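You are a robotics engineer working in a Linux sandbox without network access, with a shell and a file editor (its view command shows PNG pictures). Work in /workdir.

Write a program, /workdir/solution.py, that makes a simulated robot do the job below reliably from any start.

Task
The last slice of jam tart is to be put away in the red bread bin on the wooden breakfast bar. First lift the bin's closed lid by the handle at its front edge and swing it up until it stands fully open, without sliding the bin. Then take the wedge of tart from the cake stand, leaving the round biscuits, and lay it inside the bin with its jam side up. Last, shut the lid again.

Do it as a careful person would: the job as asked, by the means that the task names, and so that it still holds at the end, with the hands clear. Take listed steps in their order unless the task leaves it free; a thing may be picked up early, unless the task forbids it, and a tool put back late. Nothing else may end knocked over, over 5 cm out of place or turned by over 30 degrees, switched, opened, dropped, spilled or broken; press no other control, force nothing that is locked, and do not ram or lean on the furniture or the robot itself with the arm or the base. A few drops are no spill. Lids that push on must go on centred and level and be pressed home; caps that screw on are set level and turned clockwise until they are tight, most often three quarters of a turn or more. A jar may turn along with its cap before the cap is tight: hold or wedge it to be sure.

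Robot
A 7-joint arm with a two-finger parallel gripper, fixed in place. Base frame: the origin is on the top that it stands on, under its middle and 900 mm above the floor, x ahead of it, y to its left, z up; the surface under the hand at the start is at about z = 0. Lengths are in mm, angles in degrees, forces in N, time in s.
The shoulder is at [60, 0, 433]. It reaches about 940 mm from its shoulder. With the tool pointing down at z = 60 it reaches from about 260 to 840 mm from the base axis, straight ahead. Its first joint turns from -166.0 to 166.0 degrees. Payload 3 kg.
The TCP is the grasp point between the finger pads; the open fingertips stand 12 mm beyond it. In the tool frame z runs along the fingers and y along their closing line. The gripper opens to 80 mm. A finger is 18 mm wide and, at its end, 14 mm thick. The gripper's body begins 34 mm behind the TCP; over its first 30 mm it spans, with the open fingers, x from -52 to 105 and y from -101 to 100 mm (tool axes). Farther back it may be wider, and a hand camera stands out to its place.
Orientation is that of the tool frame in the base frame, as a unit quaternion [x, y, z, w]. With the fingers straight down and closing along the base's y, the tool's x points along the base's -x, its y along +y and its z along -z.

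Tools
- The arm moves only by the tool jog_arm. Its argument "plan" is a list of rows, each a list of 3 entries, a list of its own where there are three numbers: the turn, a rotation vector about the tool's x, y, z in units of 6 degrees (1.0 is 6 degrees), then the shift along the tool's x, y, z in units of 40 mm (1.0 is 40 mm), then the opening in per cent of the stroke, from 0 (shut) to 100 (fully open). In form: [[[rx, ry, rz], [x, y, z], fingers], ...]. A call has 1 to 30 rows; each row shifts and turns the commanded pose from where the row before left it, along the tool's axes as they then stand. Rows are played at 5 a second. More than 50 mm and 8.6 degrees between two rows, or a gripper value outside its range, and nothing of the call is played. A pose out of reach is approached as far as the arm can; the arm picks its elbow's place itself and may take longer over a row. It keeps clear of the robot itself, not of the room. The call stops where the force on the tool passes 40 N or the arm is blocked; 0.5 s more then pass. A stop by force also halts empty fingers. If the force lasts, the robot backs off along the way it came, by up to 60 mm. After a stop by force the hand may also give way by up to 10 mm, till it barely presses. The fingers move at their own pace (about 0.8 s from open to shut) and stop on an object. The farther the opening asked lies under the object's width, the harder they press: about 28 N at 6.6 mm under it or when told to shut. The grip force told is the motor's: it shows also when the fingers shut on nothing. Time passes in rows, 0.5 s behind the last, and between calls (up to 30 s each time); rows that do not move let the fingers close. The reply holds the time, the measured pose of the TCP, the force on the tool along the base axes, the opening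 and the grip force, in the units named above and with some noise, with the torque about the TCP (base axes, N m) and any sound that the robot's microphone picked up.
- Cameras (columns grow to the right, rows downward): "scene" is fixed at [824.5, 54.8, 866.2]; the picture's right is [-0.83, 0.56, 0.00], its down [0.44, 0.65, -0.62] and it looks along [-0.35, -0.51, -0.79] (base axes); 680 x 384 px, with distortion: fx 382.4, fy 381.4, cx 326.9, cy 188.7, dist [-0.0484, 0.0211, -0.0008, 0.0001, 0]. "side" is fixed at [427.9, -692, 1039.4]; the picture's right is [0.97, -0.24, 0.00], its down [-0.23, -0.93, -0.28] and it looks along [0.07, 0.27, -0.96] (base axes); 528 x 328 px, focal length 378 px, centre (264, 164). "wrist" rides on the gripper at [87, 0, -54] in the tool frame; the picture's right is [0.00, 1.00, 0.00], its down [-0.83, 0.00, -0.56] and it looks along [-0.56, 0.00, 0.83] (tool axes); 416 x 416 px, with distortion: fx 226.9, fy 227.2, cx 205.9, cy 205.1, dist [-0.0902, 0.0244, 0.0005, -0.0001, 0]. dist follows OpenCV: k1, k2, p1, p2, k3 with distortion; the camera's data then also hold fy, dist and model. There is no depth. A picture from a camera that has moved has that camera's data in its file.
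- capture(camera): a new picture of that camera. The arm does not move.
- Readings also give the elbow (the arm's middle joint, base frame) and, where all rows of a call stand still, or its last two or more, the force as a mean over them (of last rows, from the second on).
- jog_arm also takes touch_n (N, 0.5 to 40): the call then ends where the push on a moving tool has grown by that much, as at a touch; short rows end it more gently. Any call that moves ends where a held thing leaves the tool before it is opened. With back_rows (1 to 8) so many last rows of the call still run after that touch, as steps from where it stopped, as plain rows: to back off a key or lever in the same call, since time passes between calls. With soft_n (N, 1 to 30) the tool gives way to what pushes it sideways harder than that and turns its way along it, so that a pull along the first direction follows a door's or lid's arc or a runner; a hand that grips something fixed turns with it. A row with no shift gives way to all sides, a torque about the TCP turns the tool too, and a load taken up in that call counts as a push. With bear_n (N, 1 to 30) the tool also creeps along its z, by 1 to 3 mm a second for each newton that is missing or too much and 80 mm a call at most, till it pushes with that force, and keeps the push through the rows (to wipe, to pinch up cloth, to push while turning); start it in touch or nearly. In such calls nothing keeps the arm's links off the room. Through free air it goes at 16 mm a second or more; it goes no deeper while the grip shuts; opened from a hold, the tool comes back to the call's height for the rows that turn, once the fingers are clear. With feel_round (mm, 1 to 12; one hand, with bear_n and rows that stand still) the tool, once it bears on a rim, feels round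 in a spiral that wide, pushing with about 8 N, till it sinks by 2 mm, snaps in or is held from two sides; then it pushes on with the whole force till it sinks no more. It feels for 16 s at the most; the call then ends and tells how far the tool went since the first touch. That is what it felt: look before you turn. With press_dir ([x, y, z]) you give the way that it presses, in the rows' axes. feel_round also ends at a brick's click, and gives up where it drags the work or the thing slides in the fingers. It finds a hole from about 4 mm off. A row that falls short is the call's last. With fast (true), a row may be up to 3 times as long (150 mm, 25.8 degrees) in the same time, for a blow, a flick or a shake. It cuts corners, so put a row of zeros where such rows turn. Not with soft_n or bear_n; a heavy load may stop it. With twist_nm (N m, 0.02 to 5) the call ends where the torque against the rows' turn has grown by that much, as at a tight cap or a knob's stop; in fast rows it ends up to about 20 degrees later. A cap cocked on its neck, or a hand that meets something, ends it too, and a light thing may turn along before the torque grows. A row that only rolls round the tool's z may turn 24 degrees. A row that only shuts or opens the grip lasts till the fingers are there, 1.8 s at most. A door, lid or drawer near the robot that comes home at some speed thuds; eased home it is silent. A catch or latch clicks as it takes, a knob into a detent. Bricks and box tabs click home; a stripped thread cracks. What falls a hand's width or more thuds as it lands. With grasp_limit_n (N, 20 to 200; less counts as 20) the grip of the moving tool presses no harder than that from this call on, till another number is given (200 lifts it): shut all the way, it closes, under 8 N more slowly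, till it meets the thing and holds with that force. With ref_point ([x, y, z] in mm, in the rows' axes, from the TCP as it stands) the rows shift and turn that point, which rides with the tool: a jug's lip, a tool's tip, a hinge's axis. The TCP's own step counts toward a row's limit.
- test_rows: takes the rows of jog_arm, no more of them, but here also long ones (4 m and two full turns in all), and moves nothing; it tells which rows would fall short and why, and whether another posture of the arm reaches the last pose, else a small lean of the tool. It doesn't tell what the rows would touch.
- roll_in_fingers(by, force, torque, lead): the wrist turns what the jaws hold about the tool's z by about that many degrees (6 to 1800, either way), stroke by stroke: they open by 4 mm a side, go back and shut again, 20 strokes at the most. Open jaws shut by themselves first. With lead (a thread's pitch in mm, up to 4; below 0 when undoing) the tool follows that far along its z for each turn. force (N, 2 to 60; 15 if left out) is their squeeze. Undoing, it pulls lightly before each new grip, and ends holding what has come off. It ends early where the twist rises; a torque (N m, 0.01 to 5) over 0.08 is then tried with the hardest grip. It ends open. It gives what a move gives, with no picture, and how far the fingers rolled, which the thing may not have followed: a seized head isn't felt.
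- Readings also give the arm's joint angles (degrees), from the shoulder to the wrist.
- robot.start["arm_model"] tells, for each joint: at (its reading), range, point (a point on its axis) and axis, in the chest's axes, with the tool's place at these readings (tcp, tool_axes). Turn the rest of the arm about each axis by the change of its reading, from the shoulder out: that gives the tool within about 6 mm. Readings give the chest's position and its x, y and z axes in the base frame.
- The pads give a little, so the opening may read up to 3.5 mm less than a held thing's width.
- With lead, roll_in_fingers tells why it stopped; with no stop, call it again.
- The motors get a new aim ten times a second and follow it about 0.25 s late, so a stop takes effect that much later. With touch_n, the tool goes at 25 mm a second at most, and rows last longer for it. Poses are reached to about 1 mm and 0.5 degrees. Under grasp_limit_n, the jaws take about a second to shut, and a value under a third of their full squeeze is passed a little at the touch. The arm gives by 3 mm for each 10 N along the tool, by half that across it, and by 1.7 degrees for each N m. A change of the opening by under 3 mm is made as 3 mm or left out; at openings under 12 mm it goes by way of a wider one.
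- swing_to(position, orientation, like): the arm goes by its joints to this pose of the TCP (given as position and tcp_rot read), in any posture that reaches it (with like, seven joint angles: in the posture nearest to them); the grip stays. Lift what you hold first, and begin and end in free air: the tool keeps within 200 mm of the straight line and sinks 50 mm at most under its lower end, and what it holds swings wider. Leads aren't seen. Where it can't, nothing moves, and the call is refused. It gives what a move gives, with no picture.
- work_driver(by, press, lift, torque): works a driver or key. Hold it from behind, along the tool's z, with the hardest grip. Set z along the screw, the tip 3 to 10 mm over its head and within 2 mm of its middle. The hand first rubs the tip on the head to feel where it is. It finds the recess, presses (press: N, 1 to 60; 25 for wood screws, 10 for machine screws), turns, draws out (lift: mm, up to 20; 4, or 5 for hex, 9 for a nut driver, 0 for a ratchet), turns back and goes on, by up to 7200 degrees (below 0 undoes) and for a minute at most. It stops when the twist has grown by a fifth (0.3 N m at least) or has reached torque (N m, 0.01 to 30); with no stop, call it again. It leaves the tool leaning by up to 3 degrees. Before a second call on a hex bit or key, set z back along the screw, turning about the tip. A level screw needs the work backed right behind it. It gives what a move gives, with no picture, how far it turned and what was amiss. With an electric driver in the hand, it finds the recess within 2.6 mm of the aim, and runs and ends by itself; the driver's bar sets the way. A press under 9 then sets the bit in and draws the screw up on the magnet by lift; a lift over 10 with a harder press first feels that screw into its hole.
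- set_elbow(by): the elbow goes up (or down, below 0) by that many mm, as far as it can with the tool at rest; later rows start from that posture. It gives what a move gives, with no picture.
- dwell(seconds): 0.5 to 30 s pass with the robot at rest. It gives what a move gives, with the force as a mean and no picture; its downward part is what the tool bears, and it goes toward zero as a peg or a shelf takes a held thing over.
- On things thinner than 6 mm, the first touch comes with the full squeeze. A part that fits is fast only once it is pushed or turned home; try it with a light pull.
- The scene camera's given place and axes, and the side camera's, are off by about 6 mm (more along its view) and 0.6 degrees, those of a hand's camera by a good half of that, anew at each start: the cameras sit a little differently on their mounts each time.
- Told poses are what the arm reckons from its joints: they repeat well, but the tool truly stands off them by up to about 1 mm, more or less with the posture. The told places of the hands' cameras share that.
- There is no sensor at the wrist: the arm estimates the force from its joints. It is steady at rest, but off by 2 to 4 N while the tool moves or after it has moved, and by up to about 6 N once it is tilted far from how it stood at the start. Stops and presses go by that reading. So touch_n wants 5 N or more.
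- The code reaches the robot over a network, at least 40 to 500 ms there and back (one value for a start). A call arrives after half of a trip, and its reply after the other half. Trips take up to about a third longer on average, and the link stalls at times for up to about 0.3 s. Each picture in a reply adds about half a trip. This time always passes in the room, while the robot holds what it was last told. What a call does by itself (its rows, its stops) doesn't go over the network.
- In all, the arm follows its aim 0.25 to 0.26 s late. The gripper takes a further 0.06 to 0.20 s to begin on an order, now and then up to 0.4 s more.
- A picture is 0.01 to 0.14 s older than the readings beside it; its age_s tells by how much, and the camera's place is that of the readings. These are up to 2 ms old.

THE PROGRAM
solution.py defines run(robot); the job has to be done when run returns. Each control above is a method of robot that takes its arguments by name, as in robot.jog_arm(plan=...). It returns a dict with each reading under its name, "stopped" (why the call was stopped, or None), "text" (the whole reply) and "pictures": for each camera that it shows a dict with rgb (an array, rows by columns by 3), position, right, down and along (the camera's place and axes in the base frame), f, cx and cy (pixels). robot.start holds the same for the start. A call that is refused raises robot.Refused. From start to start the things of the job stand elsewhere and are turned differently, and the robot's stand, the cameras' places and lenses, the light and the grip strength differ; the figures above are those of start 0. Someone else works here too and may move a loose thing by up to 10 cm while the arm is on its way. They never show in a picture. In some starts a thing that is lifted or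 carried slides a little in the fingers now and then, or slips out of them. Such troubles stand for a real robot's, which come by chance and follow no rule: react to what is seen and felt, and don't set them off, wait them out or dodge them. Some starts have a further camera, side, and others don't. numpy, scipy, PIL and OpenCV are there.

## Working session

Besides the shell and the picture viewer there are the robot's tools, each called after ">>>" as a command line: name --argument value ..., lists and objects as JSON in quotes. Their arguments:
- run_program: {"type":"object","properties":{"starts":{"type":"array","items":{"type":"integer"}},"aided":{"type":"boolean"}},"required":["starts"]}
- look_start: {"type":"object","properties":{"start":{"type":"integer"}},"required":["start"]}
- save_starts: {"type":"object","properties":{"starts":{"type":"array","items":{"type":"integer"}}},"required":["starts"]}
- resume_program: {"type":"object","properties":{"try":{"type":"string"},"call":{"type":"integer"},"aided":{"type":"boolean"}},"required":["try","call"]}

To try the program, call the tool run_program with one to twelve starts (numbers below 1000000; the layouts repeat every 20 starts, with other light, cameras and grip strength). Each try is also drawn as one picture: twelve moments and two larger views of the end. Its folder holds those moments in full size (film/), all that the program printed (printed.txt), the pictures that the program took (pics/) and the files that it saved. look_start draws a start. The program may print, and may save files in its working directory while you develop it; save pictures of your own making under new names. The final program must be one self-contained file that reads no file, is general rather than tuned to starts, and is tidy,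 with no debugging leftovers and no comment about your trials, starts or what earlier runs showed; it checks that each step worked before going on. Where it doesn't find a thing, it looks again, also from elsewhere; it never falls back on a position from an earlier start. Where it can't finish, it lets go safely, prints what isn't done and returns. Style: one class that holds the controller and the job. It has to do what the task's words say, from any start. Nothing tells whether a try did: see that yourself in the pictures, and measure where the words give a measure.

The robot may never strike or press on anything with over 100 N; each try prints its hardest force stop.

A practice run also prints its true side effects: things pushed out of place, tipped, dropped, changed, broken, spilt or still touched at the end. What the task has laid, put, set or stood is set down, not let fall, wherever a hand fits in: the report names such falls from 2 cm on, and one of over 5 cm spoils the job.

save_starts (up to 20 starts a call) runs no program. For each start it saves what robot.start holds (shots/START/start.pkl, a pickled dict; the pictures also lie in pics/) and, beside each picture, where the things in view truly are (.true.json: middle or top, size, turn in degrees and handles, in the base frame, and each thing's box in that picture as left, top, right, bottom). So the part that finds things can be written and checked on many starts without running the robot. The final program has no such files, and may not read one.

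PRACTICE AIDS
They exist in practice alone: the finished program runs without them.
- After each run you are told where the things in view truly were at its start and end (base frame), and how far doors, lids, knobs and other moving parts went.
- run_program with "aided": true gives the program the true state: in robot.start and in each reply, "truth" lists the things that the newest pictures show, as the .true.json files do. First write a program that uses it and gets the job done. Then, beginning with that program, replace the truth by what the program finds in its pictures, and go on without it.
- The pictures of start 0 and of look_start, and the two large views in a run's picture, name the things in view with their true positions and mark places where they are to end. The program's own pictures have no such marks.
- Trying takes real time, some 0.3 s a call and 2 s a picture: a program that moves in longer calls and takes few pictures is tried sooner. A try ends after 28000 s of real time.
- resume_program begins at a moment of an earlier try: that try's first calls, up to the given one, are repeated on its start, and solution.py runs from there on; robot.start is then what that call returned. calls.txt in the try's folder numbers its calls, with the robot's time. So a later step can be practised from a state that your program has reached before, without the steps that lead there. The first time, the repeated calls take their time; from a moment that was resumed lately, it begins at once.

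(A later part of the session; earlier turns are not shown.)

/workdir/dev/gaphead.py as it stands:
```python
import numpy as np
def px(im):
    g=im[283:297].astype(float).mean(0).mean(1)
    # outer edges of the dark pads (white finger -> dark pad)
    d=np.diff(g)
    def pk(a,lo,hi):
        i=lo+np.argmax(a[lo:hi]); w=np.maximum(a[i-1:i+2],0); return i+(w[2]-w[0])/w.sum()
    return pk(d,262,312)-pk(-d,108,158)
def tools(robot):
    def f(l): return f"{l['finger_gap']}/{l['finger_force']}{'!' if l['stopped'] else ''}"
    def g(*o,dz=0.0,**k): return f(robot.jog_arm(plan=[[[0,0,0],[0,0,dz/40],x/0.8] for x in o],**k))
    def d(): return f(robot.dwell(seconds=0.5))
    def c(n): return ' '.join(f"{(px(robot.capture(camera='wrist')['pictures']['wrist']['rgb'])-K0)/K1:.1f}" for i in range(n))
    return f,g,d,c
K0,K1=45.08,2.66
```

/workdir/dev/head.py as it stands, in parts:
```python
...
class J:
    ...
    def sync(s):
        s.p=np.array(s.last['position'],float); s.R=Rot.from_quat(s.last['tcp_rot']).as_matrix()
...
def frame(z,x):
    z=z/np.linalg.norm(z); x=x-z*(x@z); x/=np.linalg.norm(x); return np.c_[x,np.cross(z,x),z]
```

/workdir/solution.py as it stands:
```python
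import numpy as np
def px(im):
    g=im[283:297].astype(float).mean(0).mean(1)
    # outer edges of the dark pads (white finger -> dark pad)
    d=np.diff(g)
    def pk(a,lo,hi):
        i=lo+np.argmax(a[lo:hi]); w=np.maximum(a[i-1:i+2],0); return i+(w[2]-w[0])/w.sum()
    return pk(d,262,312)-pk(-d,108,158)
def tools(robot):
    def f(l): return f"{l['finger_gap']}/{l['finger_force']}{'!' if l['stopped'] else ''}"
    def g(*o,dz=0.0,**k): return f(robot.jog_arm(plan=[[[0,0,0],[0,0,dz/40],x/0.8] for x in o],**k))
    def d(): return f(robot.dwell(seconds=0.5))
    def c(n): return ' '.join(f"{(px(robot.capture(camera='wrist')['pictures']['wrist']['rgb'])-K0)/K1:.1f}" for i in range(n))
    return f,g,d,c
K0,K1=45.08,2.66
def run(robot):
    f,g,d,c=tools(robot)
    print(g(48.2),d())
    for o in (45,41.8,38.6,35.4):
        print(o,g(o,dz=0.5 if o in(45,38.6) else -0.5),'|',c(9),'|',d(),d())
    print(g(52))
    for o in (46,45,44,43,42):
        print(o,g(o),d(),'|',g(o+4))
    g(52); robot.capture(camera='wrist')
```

>>> resume_program --try "003_start0" --call 11

```text
start 0: the program ran to its end; ended at 66 s after 68 calls; force stops 0; side effects: none; picture: runs/009_start0/film.png
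truly, at the start (base frame, mm): bread bin lid middle [674.0, -382.0, 136.0], turned to -0.0 degrees (shut 0.0, open 78.0); jam tart slice middle [382.0, -660.0, 109.0], turned -117.0 degrees; bread bin middle [730.0, -417.0, 113.0], turned -122.0 degrees; calculator key 7 middle [293.0, -244.0, 16.0], slid to -0.0 (shut 0.0, open 3.0); calculator key 4 middle [272.0, -231.0, 16.0], slid to -0.0 (shut 0.0, open 3.0); calculator key 8 middle [280.0, -264.0, 16.0], slid to -0.0 (shut 0.0, open 3.0); calculator key 5 middle [259.0, -252.0, 16.0], slid to -0.0 (shut 0.0, open 3.0); calculator key 1 middle [251.0, -218.0, 16.0], slid to -0.0 (shut 0.0, open 3.0); calculator key 9 middle [268.0, -285.0, 16.0], slid to -0.0 (shut 0.0, open 3.0); calculator key 2 middle [238.0, -239.0, 16.0], slid to -0.0 (shut 0.0, open 3.0); grater presser middle [25.0, -313.0, 196.0], turned to -0.0 degrees (shut 0.0, open 120.0); calculator key 6 middle [247.0, -272.0, 16.0], slid to -0.0 (shut 0.0, open 3.0); calculator clear key middle [230.0, -206.0, 16.0], slid to -0.0 (shut 0.0, open 3.0); calculator divide key middle [256.0, -305.0, 16.0], slid to -0.0 (shut 0.0, open 3.0); calculator middle [262.0, -267.0, 7.0], turned -121.0 degrees; calculator key 3 middle [226.0, -260.0, 16.0], slid to -0.0 (shut 0.0, open 3.0)
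truly, at the end (base frame, mm): bread bin lid middle [674.0, -382.0, 136.0], turned to -0.0 degrees (shut 0.0, open 78.0); jam tart slice middle [382.0, -658.0, 109.0], turned -117.0 degrees; bread bin middle [730.0, -417.0, 113.0], turned -122.0 degrees; cake stand middle [428.0, -674.0, 63.0], turned -129.0 degrees; chocolate chip biscuit middle [445.0, -685.0, 106.0], turned -149.0 degrees; cocoa biscuit middle [439.0, -747.0, 106.0], turned -149.0 degrees; dipped biscuit middle [479.0, -663.0, 117.0], turned -148.0 degrees; dipped biscuit middle [473.0, -631.0, 106.0], turned -149.0 degrees; hard cheese piece middle [180.0, -471.0, 25.0], turned -117.0 degrees; hard cheese piece middle [126.0, -538.0, 25.0], turned -118.0 degrees; glass dome middle [251.0, -947.0, 91.0], turned -129.0 degrees; olive wood board middle [128.0, -512.0, 7.0], turned -129.0 degrees; hard cheese piece middle [130.0, -486.0, 25.0], turned -117.0 degrees; hard cheese piece middle [76.0, -553.0, 25.0], turned -150.0 degrees; juice glass middle [30.0, -729.0, 48.0], turned -129.0 degrees; calculator divide key middle [256.0, -305.0, 16.0], slid to -0.0 (shut 0.0, open 3.0)
truly, parts that move: bread bin lid turns from 0 (shut) to 78 (open) degrees: -0 at the start, -0 to -0 on the way, -0 at the end; calculator key 7 slides from 0 (shut) to 3 (open) mm: -0 at the start, -0 to -0 on the way, -0 at the end; calculator key 4 slides from 0 (shut) to 3 (open) mm: -0 at the start, -0 to -0 on the way, -0 at the end; calculator key 8 slides from 0 (shut) to 3 (open) mm: -0 at the start, -0 to -0 on the way, -0 at the end; calculator key 5 slides from 0 (shut) to 3 (open) mm: -0 at the start, -0 to -0 on the way, -0 at the end; calculator key 1 slides from 0 (shut) to 3 (open) mm: -0 at the start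, -0 to -0 on the way, -0 at the end; calculator key 9 slides from 0 (shut) to 3 (open) mm: -0 at the start, -0 to -0 on the way, -0 at the end; calculator key 2 slides from 0 (shut) to 3 (open) mm: -0 at the start, -0 to -0 on the way, -0 at the end
47.9/0.0 47.9/0.1
45 39.2/10.3 | 44.7 44.7 45.0 45.1 44.7 38.7 44.7 45.0 45.1 | 45.0/0.5 45.0/1.3
41.8 42.1/3.4 | 41.7 41.7 41.4 41.7 41.4 41.4 41.7 41.4 41.7 | 41.8/2.7 41.8/2.9
38.6 40.0/5.1 | 39.8 39.8 39.8 39.8 39.8 39.8 39.8 39.8 39.8 | 40.0/5.2 40.0/5.2
35.4 37.1/8.5 | 36.8 36.5 36.5 36.8 36.8 36.5 36.8 36.8 36.8 | 37.1/8.6 37.1/9.0
51.8/0.1
46 46.1/0.1 46.1/0.0 | 50.0/0.0
45 41.0/15.1 45.4/1.1 | 48.6/0.1
44 44.3/1.1 43.9/1.0 | 48.2/0.1
43 42.8/2.9 42.5/2.2 | 47.5/0.1
42 42.5/2.7 42.5/1.8 | 46.4/0.0
```

```bash
cd /workdir && cat dev/gaphead.py > solution.py && cat >> solution.py <<'E'
def run(robot):
    f,g,d,c=tools(robot)
    s=[1]
    def step(o,n=5,**k):
        s[0]*=-1
        print('  ',o,g(o,dz=0.5*s[0],**k),'|',c(n),'|',d())
    for lim in (20,200):
      for first in (46,45,44,43):
        print('limit',lim,g(52,grasp_limit_n=lim)); robot.dwell(seconds=3)
        step(first,7)
        step(first-3.2)
        if first>=45: step(first-6.4)
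    g(52); robot.capture(camera='wrist')
E
```

```text
(no output)
```

>>> resume_program --try "003_start0" --call 11

```text
start 0: the program ran to its end; ended at 138 s after 174 calls; force stops 0; side effects: tart slice broken; picture: runs/010_start0/film.png
truly, at the start (base frame, mm): bread bin lid middle [674.0, -382.0, 136.0], turned to -0.0 degrees (shut 0.0, open 78.0); jam tart slice middle [382.0, -660.0, 109.0], turned -117.0 degrees; bread bin middle [730.0, -417.0, 113.0], turned -122.0 degrees; calculator key 7 middle [293.0, -244.0, 16.0], slid to -0.0 (shut 0.0, open 3.0); calculator key 4 middle [272.0, -231.0, 16.0], slid to -0.0 (shut 0.0, open 3.0); calculator key 8 middle [280.0, -264.0, 16.0], slid to -0.0 (shut 0.0, open 3.0); calculator key 5 middle [259.0, -252.0, 16.0], slid to -0.0 (shut 0.0, open 3.0); calculator key 1 middle [251.0, -218.0, 16.0], slid to -0.0 (shut 0.0, open 3.0); calculator key 9 middle [268.0, -285.0, 16.0], slid to -0.0 (shut 0.0, open 3.0); calculator key 2 middle [238.0, -239.0, 16.0], slid to -0.0 (shut 0.0, open 3.0); grater presser middle [25.0, -313.0, 196.0], turned to -0.0 degrees (shut 0.0, open 120.0); calculator key 6 middle [247.0, -272.0, 16.0], slid to -0.0 (shut 0.0, open 3.0); calculator clear key middle [230.0, -206.0, 16.0], slid to -0.0 (shut 0.0, open 3.0); calculator divide key middle [256.0, -305.0, 16.0], slid to -0.0 (shut 0.0, open 3.0); calculator middle [262.0, -267.0, 7.0], turned -121.0 degrees; calculator key 3 middle [226.0, -260.0, 16.0], slid to -0.0 (shut 0.0, open 3.0)
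truly, at the end (base frame, mm): bread bin lid middle [674.0, -382.0, 136.0], turned to -0.0 degrees (shut 0.0, open 78.0); jam tart slice middle [383.0, -657.0, 109.0], turned -118.0 degrees; bread bin middle [730.0, -417.0, 113.0], turned -122.0 degrees; cake stand middle [428.0, -674.0, 63.0], turned -129.0 degrees; chocolate chip biscuit middle [445.0, -685.0, 106.0], turned -149.0 degrees; cocoa biscuit middle [439.0, -747.0, 106.0], turned -149.0 degrees; dipped biscuit middle [479.0, -663.0, 116.0], turned -148.0 degrees; dipped biscuit middle [473.0, -631.0, 106.0], turned -149.0 degrees; hard cheese piece middle [180.0, -471.0, 25.0], turned -117.0 degrees; hard cheese piece middle [126.0, -538.0, 25.0], turned -118.0 degrees; glass dome middle [251.0, -947.0, 91.0], turned -129.0 degrees; olive wood board middle [128.0, -512.0, 7.0], turned -129.0 degrees; hard cheese piece middle [130.0, -486.0, 25.0], turned -117.0 degrees; hard cheese piece middle [76.0, -553.0, 25.0], turned -150.0 degrees; juice glass middle [30.0, -729.0, 48.0], turned -129.0 degrees; calculator divide key middle [256.0, -305.0, 16.0], slid to -0.0 (shut 0.0, open 3.0)
truly, parts that move: bread bin lid turns from 0 (shut) to 78 (open) degrees: -0 at the start, -0 to -0 on the way, -0 at the end; calculator key 7 slides from 0 (shut) to 3 (open) mm: -0 at the start, -0 to -0 on the way, -0 at the end; calculator key 4 slides from 0 (shut) to 3 (open) mm: -0 at the start, -0 to -0 on the way, -0 at the end; calculator key 8 slides from 0 (shut) to 3 (open) mm: -0 at the start, -0 to -0 on the way, -0 at the end; calculator key 5 slides from 0 (shut) to 3 (open) mm: -0 at the start, -0 to -0 on the way, -0 at the end; calculator key 1 slides from 0 (shut) to 3 (open) mm: -0 at the start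, -0 to -0 on the way, -0 at the end; calculator key 9 slides from 0 (shut) to 3 (open) mm: -0 at the start, -0 to -0 on the way, -0 at the end; calculator key 2 slides from 0 (shut) to 3 (open) mm: -0 at the start, -0 to -0 on the way, -0 at the end
limit 20 51.8/0.0
   46 46.1/0.1 | 45.8 46.2 45.8 45.8 45.2 45.5 45.5 | 46.1/0.0
   42.8 37.4/12.0! | 42.1 42.8 42.8 42.1 42.5 | 42.8/1.3
   39.6 38.2/1.8! | 39.4 40.1 39.5 40.1 39.8 | 40.0/1.7
limit 20 51.8/0.2
   45 45.0/0.0 | 44.7 44.4 44.4 44.4 44.7 44.3 44.7 | 45.0/0.0
   41.8 41.0/1.0! | 40.6 40.6 40.6 40.6 40.6 | 41.0/1.6
   38.6 39.2/3.2 | 39.0 39.4 39.4 39.4 39.4 | 38.9/2.9
limit 20 51.8/0.1
   44 45.0/0.1 | 44.3 44.3 44.3 44.4 44.3 44.3 44.3 | 45.0/0.0
   40.8 41.0/2.8 | 40.9 40.2 40.5 40.5 40.5 | 40.7/1.7
limit 20 51.8/0.0
   43 44.6/0.1 | 44.7 44.7 44.7 44.7 44.7 44.7 44.7 | 44.6/0.1
   39.8 40.7/2.5 | 40.5 40.5 40.2 40.2 40.5 | 40.3/1.8
limit 200 52.6/0.1
   46 46.4/0.1 | 46.2 45.8 46.2 45.8 45.8 46.2 45.8 | 46.4/0.1
   42.8 42.8/0.6 | 42.8 42.5 42.5 42.4 42.4 | 42.8/1.0
   39.6 40.0/2.9 | 39.5 39.5 39.5 39.5 39.5 | 39.6/2.3
limit 200 51.8/0.1
   45 44.6/0.0 | 44.7 44.7 44.7 44.7 44.7 44.3 44.7 | 44.6/0.0
   41.8 41.4/2.0! | 41.0 41.0 41.0 41.0 41.0 | 41.4/1.6
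   38.6 38.9/9.7 | 37.2 34.5 37.9 38.7 39.3 | 38.9/2.1
limit 200 51.8/0.0
   44 43.9/0.1 | 43.9 43.6 43.5 43.6 43.9 43.9 43.9 | 43.9/0.2
   40.8 35.3/11.1! | 40.6 40.6 41.0 40.6 40.9 | 41.0/1.3
limit 200 51.8/0.1
   43 42.8/0.2 | 42.8 42.8 42.8 42.8 42.8 42.8 42.8 | 42.8/0.0
   39.8 39.2/2.8! | 39.4 39.4 39.4 39.4 39.4 | 39.2/2.0
```

```bash
cd /workdir && head -8 runs/010_start0/printed.txt | cut -c1-200
```

```text
limit 20 51.8/0.0
   46 46.1/0.1 | 45.8 46.2 45.8 45.8 45.2 45.5 45.5 | 46.1/0.0
   42.8 37.4/12.0! | 42.1 42.8 42.8 42.1 42.5 | 42.8/1.3
   39.6 38.2/1.8! | 39.4 40.1 39.5 40.1 39.8 | 40.0/1.7
limit 20 51.8/0.2
   45 45.0/0.0 | 44.7 44.4 44.4 44.4 44.7 44.3 44.7 | 45.0/0.0
   41.8 41.0/1.0! | 40.6 40.6 40.6 40.6 40.6 | 41.0/1.6
   38.6 39.2/3.2 | 39.0 39.4 39.4 39.4 39.4 | 38.9/2.9
```

```bash
cd /workdir && cat > solution.py <<'E'
def run(robot):
    def f(l): return f"{l['finger_gap']}/{l['finger_force']}{'!'+l['stopped'][15:17] if l['stopped'] else ''}"
    def g(*o): return f(robot.jog_arm(plan=[[[0,0,0],[0,0,0.5*(-1)**i/40],x/0.8] for i,x in enumerate(o)]))
    def d(t=0.5): return f(robot.dwell(seconds=t))
    for k in range(12):
        e=(0,0.8,1.6,2.4)[k%4]
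        g(51.4+e,51.4+e); d(2)
        print(e,g(48.2+e,45+e,41.8+e,38.6+e),d(),d(),d())
    g(52,52); robot.capture(camera='wrist')
E
```

```text
(no output)
```

>>> resume_program --try "003_start0" --call 11

```text
start 0: the program ran to its end; ended at 130 s after 74 calls; force stops 0; side effects: tart slice broken; picture: runs/011_start0/film.png
truly, at the start (base frame, mm): bread bin lid middle [674.0, -382.0, 136.0], turned to -0.0 degrees (shut 0.0, open 78.0); jam tart slice middle [382.0, -660.0, 109.0], turned -117.0 degrees; bread bin middle [730.0, -417.0, 113.0], turned -122.0 degrees; calculator key 7 middle [293.0, -244.0, 16.0], slid to -0.0 (shut 0.0, open 3.0); calculator key 4 middle [272.0, -231.0, 16.0], slid to -0.0 (shut 0.0, open 3.0); calculator key 8 middle [280.0, -264.0, 16.0], slid to -0.0 (shut 0.0, open 3.0); calculator key 5 middle [259.0, -252.0, 16.0], slid to -0.0 (shut 0.0, open 3.0); calculator key 1 middle [251.0, -218.0, 16.0], slid to -0.0 (shut 0.0, open 3.0); calculator key 9 middle [268.0, -285.0, 16.0], slid to -0.0 (shut 0.0, open 3.0); calculator key 2 middle [238.0, -239.0, 16.0], slid to -0.0 (shut 0.0, open 3.0); grater presser middle [25.0, -313.0, 196.0], turned to -0.0 degrees (shut 0.0, open 120.0); calculator key 6 middle [247.0, -272.0, 16.0], slid to -0.0 (shut 0.0, open 3.0); calculator clear key middle [230.0, -206.0, 16.0], slid to -0.0 (shut 0.0, open 3.0); calculator divide key middle [256.0, -305.0, 16.0], slid to -0.0 (shut 0.0, open 3.0); calculator middle [262.0, -267.0, 7.0], turned -121.0 degrees; calculator key 3 middle [226.0, -260.0, 16.0], slid to -0.0 (shut 0.0, open 3.0)
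truly, at the end (base frame, mm): bread bin lid middle [674.0, -382.0, 136.0], turned to -0.0 degrees (shut 0.0, open 78.0); jam tart slice middle [383.0, -657.0, 109.0], turned -118.0 degrees; bread bin middle [730.0, -417.0, 113.0], turned -122.0 degrees; cake stand middle [428.0, -674.0, 63.0], turned -129.0 degrees; chocolate chip biscuit middle [445.0, -685.0, 106.0], turned -149.0 degrees; cocoa biscuit middle [439.0, -747.0, 106.0], turned -149.0 degrees; dipped biscuit middle [479.0, -663.0, 116.0], turned -148.0 degrees; dipped biscuit middle [473.0, -631.0, 106.0], turned -149.0 degrees; hard cheese piece middle [180.0, -471.0, 25.0], turned -117.0 degrees; hard cheese piece middle [126.0, -538.0, 25.0], turned -118.0 degrees; glass dome middle [251.0, -947.0, 91.0], turned -129.0 degrees; olive wood board middle [128.0, -512.0, 7.0], turned -129.0 degrees; hard cheese piece middle [130.0, -486.0, 25.0], turned -117.0 degrees; hard cheese piece middle [76.0, -553.0, 25.0], turned -150.0 degrees; juice glass middle [30.0, -729.0, 48.0], turned -129.0 degrees; calculator divide key middle [256.0, -305.0, 16.0], slid to -0.0 (shut 0.0, open 3.0)
truly, parts that move: bread bin lid turns from 0 (shut) to 78 (open) degrees: -0 at the start, -0 to -0 on the way, -0 at the end; calculator key 7 slides from 0 (shut) to 3 (open) mm: -0 at the start, -0 to -0 on the way, -0 at the end; calculator key 4 slides from 0 (shut) to 3 (open) mm: -0 at the start, -0 to -0 on the way, -0 at the end; calculator key 8 slides from 0 (shut) to 3 (open) mm: -0 at the start, -0 to -0 on the way, -0 at the end; calculator key 5 slides from 0 (shut) to 3 (open) mm: -0 at the start, -0 to -0 on the way, -0 at the end; calculator key 1 slides from 0 (shut) to 3 (open) mm: -0 at the start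, -0 to -0 on the way, -0 at the end; calculator key 9 slides from 0 (shut) to 3 (open) mm: -0 at the start, -0 to -0 on the way, -0 at the end; calculator key 2 slides from 0 (shut) to 3 (open) mm: -0 at the start, -0 to -0 on the way, -0 at the end
0 38.9/2.2 38.9/7.3 39.6/2.1 38.9/1.6
0.8 39.2/2.3!4: 39.2/1.8 39.2/1.7 39.2/1.4
1.6 40.7/1.9 40.3/1.2 40.3/1.0 40.3/1.4
2.4 41.0/1.4 41.0/1.3 40.7/0.7 40.7/0.4
0 38.5/3.5 38.2/3.0 38.2/2.9 38.2/2.9
0.8 34.2/12.6!4: 40.0/2.0 40.0/1.4 40.0/1.2
1.6 40.3/1.6 40.3/1.2 40.3/1.5 40.3/1.4
2.4 40.3/1.7!4: 40.0/1.4 40.0/1.8 40.0/1.8
0 33.8/13.9!4: 39.2/2.2 39.2/1.0 39.2/2.2
0.8 39.6/2.2 39.2/1.4 39.2/1.8 39.2/1.7
1.6 40.7/1.7 40.3/0.7 40.7/0.9 40.3/1.0
2.4 41.0/1.8 41.0/0.3 41.0/1.1 41.0/1.1
```

```bash
cd /workdir && cat dev/head.py > solution.py; cat >> solution.py <<'E'
def run(robot):
    import io,contextlib
    j=J(robot)
    def go(*a,**k):
        with contextlib.redirect_stdout(io.StringIO()): j.go(*a,**k)
    def f(l): return f"{l['finger_gap']}/{l['finger_force']}{'!' if l['stopped'] else ''}"
    def tart(l): return [t for t in l['truth'] if t['name'].startswith('jam')][0]
    def tt(l):
        R=Rot.from_quat(l['tcp_rot']).as_matrix(); t=tart(l)
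        return f"{R.T@(np.array(t['centre'])-l['position'])} tilt {t['tilt']}"
    def g(o,n=1,sh=(0,0,0)):
        j.last=robot.jog_arm(plan=[[[0,0,0],[x/40 for x in sh],o/0.8]]*n); j.sync(); return f(j.last)
    def d(t=0.5): j.last=robot.dwell(seconds=t); return f(j.last)
    rng=np.random.default_rng(int(robot.start['pictures']['wrist']['f']*10+robot.start['pictures']['wrist']['cx']*1000))
    off=6; s=rng.choice([3.5,4.25,5,5.75])
    t=tart(robot.start); c=np.array(t['centre']); y=np.radians(t['yaw']); a=np.array([np.cos(y),np.sin(y),0])
    R=frame(-Z,-a); go([(c+Z*250,R)]); go([(c+Z*120,R)],grip=52/0.8)
    j.last=dict(j.last,truth=robot.capture(camera='wrist')['truth'])
    t=tart(j.last); c=np.array(t['centre']); y=np.radians(t['yaw']); a=np.array([np.cos(y),np.sin(y),0]); R=frame(-Z,-a)
    p=c+a*off; p[2]=113
    go([(p+Z*30,R)]); go([(p,R)],step=10); 
    W=46.5+0.536*(off-11.5); o=W-s
    print(f'off {off} s {s} W {W:.1f} o {o:.1f}',tt(j.last)); print(g(o),d(),d(),d())
    for i in range(4):
        r=g(o,2,(0,0,-2)); print('  ',r,tt(j.last),end=';')
    print(d(3),tt(j.last))
    if j.last['finger_force']>0.5: g(o,4,(0,0,3.5))
    g(52); g(52,3,(0,0,-25))
E
```

```text
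(no output)
```

>>> run_program --starts '[11,31,51,71,91,111]' --aided true

```text
start 11: the program ran to its end; ended at 29 s after 17 calls; force stops 0; side effects: none; picture: runs/012_start11/film.png
truly, at the start (base frame, mm): bread bin lid middle [347.0, -133.0, 136.0], turned to -0.0 degrees (shut 0.0, open 78.0); jam tart slice middle [291.0, -569.0, 109.0], turned -74.0 degrees; bread bin middle [414.0, -134.0, 113.0], turned -91.0 degrees
truly, at the end (base frame, mm): bread bin lid middle [347.0, -133.0, 136.0], turned to -0.0 degrees (shut 0.0, open 78.0); jam tart slice middle [290.0, -569.0, 109.0], turned -75.0 degrees; bread bin middle [414.0, -134.0, 113.0], turned -91.0 degrees; chocolate chip biscuit middle [356.0, -545.0, 106.0], turned -106.0 degrees; cake stand middle [335.0, -548.0, 63.0], turned -86.0 degrees; dipped biscuit middle [338.0, -487.0, 106.0], turned -106.0 degrees; cocoa biscuit middle [392.0, -594.0, 106.0], turned -106.0 degrees; dipped biscuit middle [377.0, -492.0, 112.0], turned -123.0 degrees; hard cheese piece middle [28.0, -764.0, 25.0], turned -74.0 degrees; calculator middle [-51.0, -558.0, 7.0], turned -78.0 degrees; hard cheese piece middle [34.0, -850.0, 25.0], turned -76.0 degrees; olive wood board middle [17.0, -830.0, 7.0], turned -86.0 degrees
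truly, parts that move: bread bin lid turns from 0 (shut) to 78 (open) degrees: -0 at the start, -0 to -0 on the way, -0 at the end
off 6 s 5.0 W 43.6 o 38.6 [7.  0.9 8.6] tilt 0
34.3/11.1! 35.4/13.0 39.2/1.1 38.9/1.7
   38.9/1.2 [6.1 0.4 4.2] tilt 0;   38.9/1.7 [ 6.  -0.2  5.1] tilt 0;   38.9/1.4 [6.6 0.2 4.2] tilt 0;   38.9/1.4 [ 5.8 -0.1  4.8] tilt 0;38.9/0.7 [ 5.9 -0.2  4.7] tilt 0

start 31: the program ran to its end; ended at 27 s after 16 calls; force stops 1, the hardest at 40 N; side effects: tart slice broken; picture: runs/012_start31/film.png
truly, at the start (base frame, mm): bread bin lid middle [347.0, -133.0, 136.0], turned to -0.0 degrees (shut 0.0, open 78.0); jam tart slice middle [291.0, -569.0, 109.0], turned -74.0 degrees; bread bin middle [414.0, -134.0, 113.0], turned -91.0 degrees
truly, at the end (base frame, mm): bread bin lid middle [347.0, -133.0, 136.0], turned to -0.0 degrees (shut 0.0, open 78.0); jam tart slice middle [275.0, -548.0, 104.0], turned -75.0 degrees; bread bin middle [414.0, -134.0, 113.0], turned -91.0 degrees; chocolate chip biscuit middle [354.0, -546.0, 106.0], turned -106.0 degrees; dipped biscuit middle [363.0, -506.0, 117.0], turned -105.0 degrees; cake stand middle [335.0, -548.0, 63.0], turned -86.0 degrees; dipped biscuit middle [337.0, -488.0, 106.0], turned -106.0 degrees; cocoa biscuit middle [391.0, -595.0, 106.0], turned -106.0 degrees; hard cheese piece middle [28.0, -764.0, 25.0], turned -74.0 degrees; calculator divide key middle [-29.0, -591.0, 16.0], slid to -0.0 (shut 0.0, open 3.0); calculator key 9 middle [-34.0, -567.0, 16.0], slid to -0.0 (shut 0.0, open 3.0); calculator key 8 middle [-39.0, -544.0, 16.0], slid to -0.0 (shut 0.0, open 3.0); calculator key 7 middle [-44.0, -520.0, 16.0], slid to -0.0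 (shut 0.0, open 3.0); calculator times key middle [-53.0, -596.0, 16.0], slid to -0.0 (shut 0.0, open 3.0); calculator middle [-51.0, -558.0, 7.0], turned -78.0 degrees; calculator key 6 middle [-58.0, -572.0, 16.0], slid to -0.0 (shut 0.0, open 3.0)
truly, parts that move: bread bin lid turns from 0 (shut) to 78 (open) degrees: -0 at the start, -0 to -0 on the way, -0 at the end; calculator divide key slides from 0 (shut) to 3 (open) mm: -0 at the start, -0 to -0 on the way, -0 at the end; calculator key 9 slides from 0 (shut) to 3 (open) mm: -0 at the start, -0 to -0 on the way, -0 at the end; calculator key 8 slides from 0 (shut) to 3 (open) mm: -0 at the start, -0 to -0 on the way, -0 at the end; calculator key 7 slides from 0 (shut) to 3 (open) mm: -0 at the start, -0 to -0 on the way, -0 at the end; calculator times key slides from 0 (shut) to 3 (open) mm: -0 at the start, -0 to -0 on the way, -0 at the end; calculator key 6 slides from 0 (shut) to 3 (open) mm: -0 at the start, -0 to -0 on the way, -0 at the end
off 6 s 5.0 W 43.6 o 38.6 [ 32.  -14.   14.9] tilt 0
40.1/2.8 40.1/2.9 40.1/3.1 40.1/2.7
   38.9/0.0 [31.9 -8.5 18.9] tilt 0;   38.9/0.0 [31.4 -8.5 22.3] tilt 0;   38.9/0.1 [32.  -8.6 26.7] tilt 0;   38.9/0.1 [32.  -8.8 30.6] tilt 0;38.9/0.0 [32.  -8.7 30.5] tilt 0

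start 51: the program ran to its end; ended at 22 s after 17 calls; force stops 0; side effects: none; picture: runs/012_start51/film.png
truly, at the start (base frame, mm): bread bin lid middle [347.0, -133.0, 136.0], turned to -0.0 degrees (shut 0.0, open 78.0); jam tart slice middle [291.0, -569.0, 109.0], turned -74.0 degrees; bread bin middle [414.0, -134.0, 113.0], turned -91.0 degrees
truly, at the end (base frame, mm): bread bin lid middle [347.0, -133.0, 136.0], turned to -0.0 degrees (shut 0.0, open 78.0); jam tart slice middle [291.0, -570.0, 109.0], turned -74.0 degrees; bread bin middle [414.0, -134.0, 113.0], turned -91.0 degrees; chocolate chip biscuit middle [356.0, -545.0, 106.0], turned -107.0 degrees; cake stand middle [335.0, -548.0, 63.0], turned -86.0 degrees; dipped biscuit middle [338.0, -487.0, 106.0], turned -106.0 degrees; cocoa biscuit middle [392.0, -594.0, 106.0], turned -106.0 degrees; dipped biscuit middle [373.0, -493.0, 113.0], turned -104.0 degrees; hard cheese piece middle [28.0, -764.0, 25.0], turned -74.0 degrees; calculator divide key middle [-29.0, -591.0, 16.0], slid to -0.0 (shut 0.0, open 3.0); calculator middle [-51.0, -558.0, 7.0], turned -78.0 degrees; hard cheese piece middle [1.0, -809.0, 25.0], turned -74.0 degrees; hard cheese piece middle [34.0, -850.0, 25.0], turned -76.0 degrees; olive wood board middle [17.0, -830.0, 7.0], turned -86.0 degrees
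truly, parts that move: bread bin lid turns from 0 (shut) to 78 (open) degrees: -0 at the start, -0 to -0 on the way, -0 at the end; calculator divide key slides from 0 (shut) to 3 (open) mm: -0 at the start, -0 to -0 on the way, -0 at the end
off 6 s 5.0 W 43.6 o 38.6 [5.5 0.7 4.2] tilt 0
39.0/2.2 38.8/2.3 38.8/2.3 38.8/1.8
   38.8/1.9 [ 5.3 -0.5  3.5] tilt 0;   38.8/2.2 [ 5.4 -0.6  4.4] tilt 0;   38.8/2.5 [ 5.4 -0.4  3.5] tilt 0;   38.8/1.5 [ 5.2 -0.5  4. ] tilt 0;38.8/1.6 [ 5.2 -0.7  4.1] tilt 0

start 71: the program ran to its end; ended at 24 s after 17 calls; force stops 0; side effects: tart slice broken; picture: runs/012_start71/film.png
truly, at the start (base frame, mm): bread bin lid middle [347.0, -133.0, 136.0], turned to -0.0 degrees (shut 0.0, open 78.0); jam tart slice middle [291.0, -569.0, 109.0], turned -74.0 degrees; bread bin middle [414.0, -134.0, 113.0], turned -91.0 degrees; dipped biscuit middle [338.0, -487.0, 106.0], turned -106.0 degrees; dipped biscuit middle [364.0, -506.0, 117.0], turned -105.0 degrees; chocolate chip biscuit middle [354.0, -545.0, 106.0], turned -106.0 degrees
truly, at the end (base frame, mm): bread bin lid middle [347.0, -133.0, 136.0], turned to -0.0 degrees (shut 0.0, open 78.0); jam tart slice middle [290.0, -569.0, 109.0], turned -74.0 degrees; bread bin middle [414.0, -134.0, 113.0], turned -91.0 degrees; chocolate chip biscuit middle [355.0, -545.0, 106.0], turned -106.0 degrees; cake stand middle [335.0, -548.0, 63.0], turned -86.0 degrees; dipped biscuit middle [364.0, -505.0, 117.0], turned -106.0 degrees; dipped biscuit middle [338.0, -487.0, 106.0], turned -106.0 degrees; cocoa biscuit middle [392.0, -594.0, 106.0], turned -106.0 degrees; hard cheese piece middle [28.0, -764.0, 25.0], turned -74.0 degrees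; calculator divide key middle [-29.0, -591.0, 16.0], slid to -0.0 (shut 0.0, open 3.0); calculator key 9 middle [-34.0, -567.0, 16.0], slid to -0.0 (shut 0.0, open 3.0); calculator key 8 middle [-39.0, -544.0, 16.0], slid to -0.0 (shut 0.0, open 3.0); calculator key 7 middle [-44.0, -520.0, 16.0], slid to -0.0 (shut 0.0, open 3.0); calculator times key middle [-53.0, -596.0, 16.0], slid to -0.0 (shut 0.0, open 3.0); calculator middle [-51.0, -558.0, 7.0], turned -78.0 degrees; calculator key 6 middle [-58.0, -572.0, 16.0], slid to -0.0 (shut 0.0, open 3.0)
truly, parts that move: bread bin lid turns from 0 (shut) to 78 (open) degrees: -0 at the start, -0 to -0 on the way, -0 at the end; calculator divide key slides from 0 (shut) to 3 (open) mm: -0 at the start, -0 to -0 on the way, -0 at the end; calculator key 9 slides from 0 (shut) to 3 (open) mm: -0 at the start, -0 to -0 on the way, -0 at the end; calculator key 8 slides from 0 (shut) to 3 (open) mm: -0 at the start, -0 to -0 on the way, -0 at the end; calculator key 7 slides from 0 (shut) to 3 (open) mm: -0 at the start, -0 to -0 on the way, -0 at the end; calculator times key slides from 0 (shut) to 3 (open) mm: -0 at the start, -0 to -0 on the way, -0 at the end; calculator key 6 slides from 0 (shut) to 3 (open) mm: -0 at the start, -0 to -0 on the way, -0 at the end; calculator key 5 slides from 0 (shut) to 3 (open) mm: -0 at the start, -0 to -0 on the way, -0 at the end
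off 6 s 5.0 W 43.6 o 38.6 [7.1 0.3 5. ] tilt 0
32.6/15.4! 38.4/0.6 38.4/1.1 38.4/1.1
   38.4/1.3 [ 6.7 -0.6  5.8] tilt 0;   38.4/1.4 [ 6.4 -0.5  4.7] tilt 0;   38.4/1.1 [ 6.7 -0.4  5.9] tilt 0;   38.4/1.8 [ 6.6 -0.5  6.2] tilt 0;38.4/1.0 [ 6.6 -0.6  6. ] tilt 0

start 91: the program ran to its end; ended at 23 s after 16 calls; force stops 0; side effects: tart slice broken; picture: runs/012_start91/film.png
truly, at the start (base frame, mm): bread bin lid middle [347.0, -133.0, 136.0], turned to -0.0 degrees (shut 0.0, open 78.0); jam tart slice middle [291.0, -569.0, 109.0], turned -74.0 degrees; bread bin middle [414.0, -134.0, 113.0], turned -91.0 degrees; dipped biscuit middle [338.0, -487.0, 106.0], turned -106.0 degrees; dipped biscuit middle [364.0, -506.0, 117.0], turned -105.0 degrees; chocolate chip biscuit middle [354.0, -545.0, 106.0], turned -106.0 degrees; cake stand middle [335.0, -548.0, 63.0], turned -86.0 degrees; cocoa biscuit middle [392.0, -594.0, 106.0], turned -106.0 degrees
truly, at the end (base frame, mm): bread bin lid middle [347.0, -133.0, 136.0], turned to -0.0 degrees (shut 0.0, open 78.0); jam tart slice middle [281.0, -544.0, 106.0], turned -80.0 degrees; bread bin middle [414.0, -134.0, 113.0], turned -91.0 degrees; chocolate chip biscuit middle [354.0, -545.0, 106.0], turned -106.0 degrees; dipped biscuit middle [363.0, -506.0, 117.0], turned -105.0 degrees; cake stand middle [334.0, -548.0, 63.0], turned -86.0 degrees; dipped biscuit middle [338.0, -487.0, 106.0], turned -106.0 degrees; cocoa biscuit middle [391.0, -595.0, 106.0], turned -106.0 degrees; hard cheese piece middle [28.0, -764.0, 25.0], turned -74.0 degrees; calculator middle [-51.0, -558.0, 7.0], turned -78.0 degrees; hard cheese piece middle [34.0, -850.0, 25.0],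 turned -76.0 degrees; olive wood board middle [17.0, -830.0, 7.0], turned -86.0 degrees; calculator key 0 middle [-111.0, -559.0, 16.0], slid to -0.0 (shut 0.0, open 3.0)
truly, parts that move: bread bin lid turns from 0 (shut) to 78 (open) degrees: -0 at the start, -0 to -0 on the way, -0 at the end; calculator key 0 slides from 0 (shut) to 3 (open) mm: -0 at the start, -0 to -0 on the way, -0 at the end
off 6 s 5.0 W 43.6 o 38.6 [ 33.7 -12.6  16.1] tilt 0
39.6/4.9 39.6/4.7 39.6/4.4 39.6/5.3
   38.4/0.4 [32.  -3.  16.6] tilt 0;   38.1/0.1 [32.5 -3.1 17.5] tilt 0;   38.1/0.1 [32.9 -2.8 18.8] tilt 0;   38.1/0.0 [32.9 -2.8 23.1] tilt 0;38.1/0.1 [33.  -2.8 23.1] tilt 0

start 111: the program ran to its end; ended at 28 s after 17 calls; force stops 0; side effects: none; picture: runs/012_start111/film.png
truly, at the start (base frame, mm): bread bin lid middle [347.0, -133.0, 136.0], turned to -0.0 degrees (shut 0.0, open 78.0); jam tart slice middle [291.0, -569.0, 109.0], turned -74.0 degrees; bread bin middle [414.0, -134.0, 113.0], turned -91.0 degrees
truly, at the end (base frame, mm): bread bin lid middle [347.0, -133.0, 136.0], turned to -0.0 degrees (shut 0.0, open 78.0); jam tart slice middle [290.0, -570.0, 109.0], turned -74.0 degrees; bread bin middle [414.0, -134.0, 113.0], turned -91.0 degrees; chocolate chip biscuit middle [355.0, -545.0, 106.0], turned -106.0 degrees; cake stand middle [335.0, -548.0, 63.0], turned -86.0 degrees; dipped biscuit middle [365.0, -506.0, 117.0], turned -105.0 degrees; dipped biscuit middle [338.0, -487.0, 106.0], turned -106.0 degrees; cocoa biscuit middle [392.0, -594.0, 106.0], turned -106.0 degrees; hard cheese piece middle [28.0, -764.0, 25.0], turned -74.0 degrees; calculator divide key middle [-29.0, -591.0, 16.0],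 slid to -0.0 (shut 0.0, open 3.0); calculator key 9 middle [-34.0, -567.0, 16.0], slid to -0.0 (shut 0.0, open 3.0); calculator key 8 middle [-39.0, -544.0, 16.0], slid to -0.0 (shut 0.0, open 3.0); calculator key 7 middle [-44.0, -520.0, 16.0], slid to -0.0 (shut 0.0, open 3.0); calculator times key middle [-53.0, -596.0, 16.0], slid to -0.0 (shut 0.0, open 3.0); calculator middle [-51.0, -558.0, 7.0], turned -78.0 degrees; calculator key 6 middle [-58.0, -572.0, 16.0], slid to -0.0 (shut 0.0, open 3.0)
truly, parts that move: bread bin lid turns from 0 (shut) to 78 (open) degrees: -0 at the start, -0 to -0 on the way, -0 at the end; calculator divide key slides from 0 (shut) to 3 (open) mm: -0 at the start, -0 to -0 on the way, -0 at the end; calculator key 9 slides from 0 (shut) to 3 (open) mm: -0 at the start, -0 to -0 on the way, -0 at the end; calculator key 8 slides from 0 (shut) to 3 (open) mm: -0 at the start, -0 to -0 on the way, -0 at the end; calculator key 7 slides from 0 (shut) to 3 (open) mm: -0 at the start, -0 to -0 on the way, -0 at the end; calculator times key slides from 0 (shut) to 3 (open) mm: -0 at the start, -0 to -0 on the way, -0 at the end; calculator key 6 slides from 0 (shut) to 3 (open) mm: -0 at the start, -0 to -0 on the way, -0 at the end
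off 6 s 5.0 W 43.6 o 38.6 [ 6.7 -0.6  8.9] tilt 0
37.8/2.2! 37.8/3.1 37.8/2.6 37.8/2.8
   37.8/2.3 [ 5.6 -0.4  5.1] tilt 0;   37.8/2.7 [ 6.  -0.5  5.6] tilt 0;   37.8/2.2 [ 5.3 -0.1  4.7] tilt 0;   37.8/2.7 [ 5.4 -0.4  4.7] tilt 0;37.8/2.6 [ 5.4 -0.3  5.5] tilt 0
```

```bash
cd /workdir && head -8 runs/012_start71/calls.txt | tr '\n' ';'; cp solution.py dev/exp12.py; cat > solution.py <<'E'
import numpy as np
def run(robot):
    def f(l): return f"{l['finger_gap']}/{l['finger_force']}{'!' if l['stopped'] else ''} {l['position']}"
    l=robot.roll_in_fingers(by=-8,force=4,lead=-1)
    print(f(l),l['stopped'],[k for k in l if k not in robot.start][:6]); print(l['text'][-420:])
    for i in range(3): print(f(robot.dwell(seconds=1)))
    robot.capture(camera='wrist')
E
```

```text
1 2.8 s jog_arm;2 4.2 s jog_arm;3 4.4 s capture;4 5.7 s jog_arm;5 6.9 s jog_arm;6 8.5 s jog_arm;7 9.6 s dwell;8 10.8 s dwell;
```

>>> resume_program --try "012_start71" --call 5

```text
start 71: the program ran to its end; ended at 18 s after 5 calls; force stops 0; side effects: tart slice broken; picture: runs/013_start71/film.png
truly, at the start (base frame, mm): bread bin lid middle [347.0, -133.0, 136.0], turned to -0.0 degrees (shut 0.0, open 78.0); jam tart slice middle [291.0, -569.0, 109.0], turned -74.0 degrees; bread bin middle [414.0, -134.0, 113.0], turned -91.0 degrees; dipped biscuit middle [338.0, -487.0, 106.0], turned -106.0 degrees; dipped biscuit middle [364.0, -506.0, 117.0], turned -105.0 degrees; chocolate chip biscuit middle [354.0, -545.0, 106.0], turned -106.0 degrees
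truly, at the end (base frame, mm): bread bin lid middle [347.0, -133.0, 136.0], turned to -0.0 degrees (shut 0.0, open 78.0); jam tart slice middle [289.0, -568.0, 109.0], turned -68.0 degrees; bread bin middle [414.0, -134.0, 113.0], turned -91.0 degrees; cake stand middle [335.0, -548.0, 63.0], turned -86.0 degrees; chocolate chip biscuit middle [355.0, -545.0, 106.0], turned -106.0 degrees; dipped biscuit middle [338.0, -487.0, 106.0], turned -106.0 degrees; dipped biscuit middle [364.0, -505.0, 117.0], turned -106.0 degrees; cocoa biscuit middle [392.0, -594.0, 106.0], turned -106.0 degrees; calculator divide key middle [-29.0, -591.0, 16.0], slid to -0.0 (shut 0.0, open 3.0); calculator key 9 middle [-34.0, -567.0, 16.0], slid to -0.0 (shut 0.0, open 3.0); calculator key 8 middle [-39.0, -544.0, 16.0], slid to -0.0 (shut 0.0, open 3.0); calculator key 7 middle [-44.0, -520.0, 16.0], slid to -0.0 (shut 0.0, open 3.0); calculator middle [-51.0, -558.0, 7.0], turned -78.0 degrees; calculator times key middle [-53.0, -596.0, 16.0], slid to -0.0 (shut 0.0, open 3.0); calculator key 6 middle [-58.0, -572.0, 16.0], slid to -0.0 (shut 0.0, open 3.0); calculator key 5 middle [-63.0, -549.0, 16.0], slid to -0.0 (shut 0.0, open 3.0)
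truly, parts that move: bread bin lid turns from 0 (shut) to 78 (open) degrees: -0 at the start, -0 to -0 on the way, -0 at the end; calculator divide key slides from 0 (shut) to 3 (open) mm: -0 at the start, -0 to -0 on the way, -0 at the end; calculator key 9 slides from 0 (shut) to 3 (open) mm: -0 at the start, -0 to -0 on the way, -0 at the end; calculator key 8 slides from 0 (shut) to 3 (open) mm: -0 at the start, -0 to -0 on the way, -0 at the end; calculator key 7 slides from 0 (shut) to 3 (open) mm: -0 at the start, -0 to -0 on the way, -0 at the end; calculator times key slides from 0 (shut) to 3 (open) mm: -0 at the start, -0 to -0 on the way, -0 at the end; calculator key 6 slides from 0 (shut) to 3 (open) mm: -0 at the start, -0 to -0 on the way, -0 at the end; calculator key 5 slides from 0 (shut) to 3 (open) mm: -0 at the start, -0 to -0 on the way, -0 at the end
42.6/0.0 [292.4, -575.0, 113.3] None ['mean force', 'fingers rolled', 'strokes']
12.8
position: [292.4, -575.0, 113.3]
tcp_rot: [0.543, 0.84, -0.001, -0.001]
ft_force: [1.4, -0.8, 0.3]
mean force: [1.27, -0.87, 0.24]
moment: [0.02, 0.19, -0.03]
finger_gap: 42.6
finger_force: 0.0
joint angles: [-35.8, 48.9, -32.5, 106.4, 41.7, 37.3, -28.1]
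elbow: [263.9, -202.1, 587.9]
chest position: [0.0, -0.2, 433.0]
chest axes: [[1.0, 0.0, 0.0], [0.0, 1.0, 0.0], [0.0, 0.0, 1.0]]
fingers rolled: -8.0
strokes: 1
42.6/0.1 [292.4, -575.0, 113.3]
42.6/0.0 [292.4, -575.0, 113.3]
42.6/0.1 [292.5, -575.0, 113.3]
```

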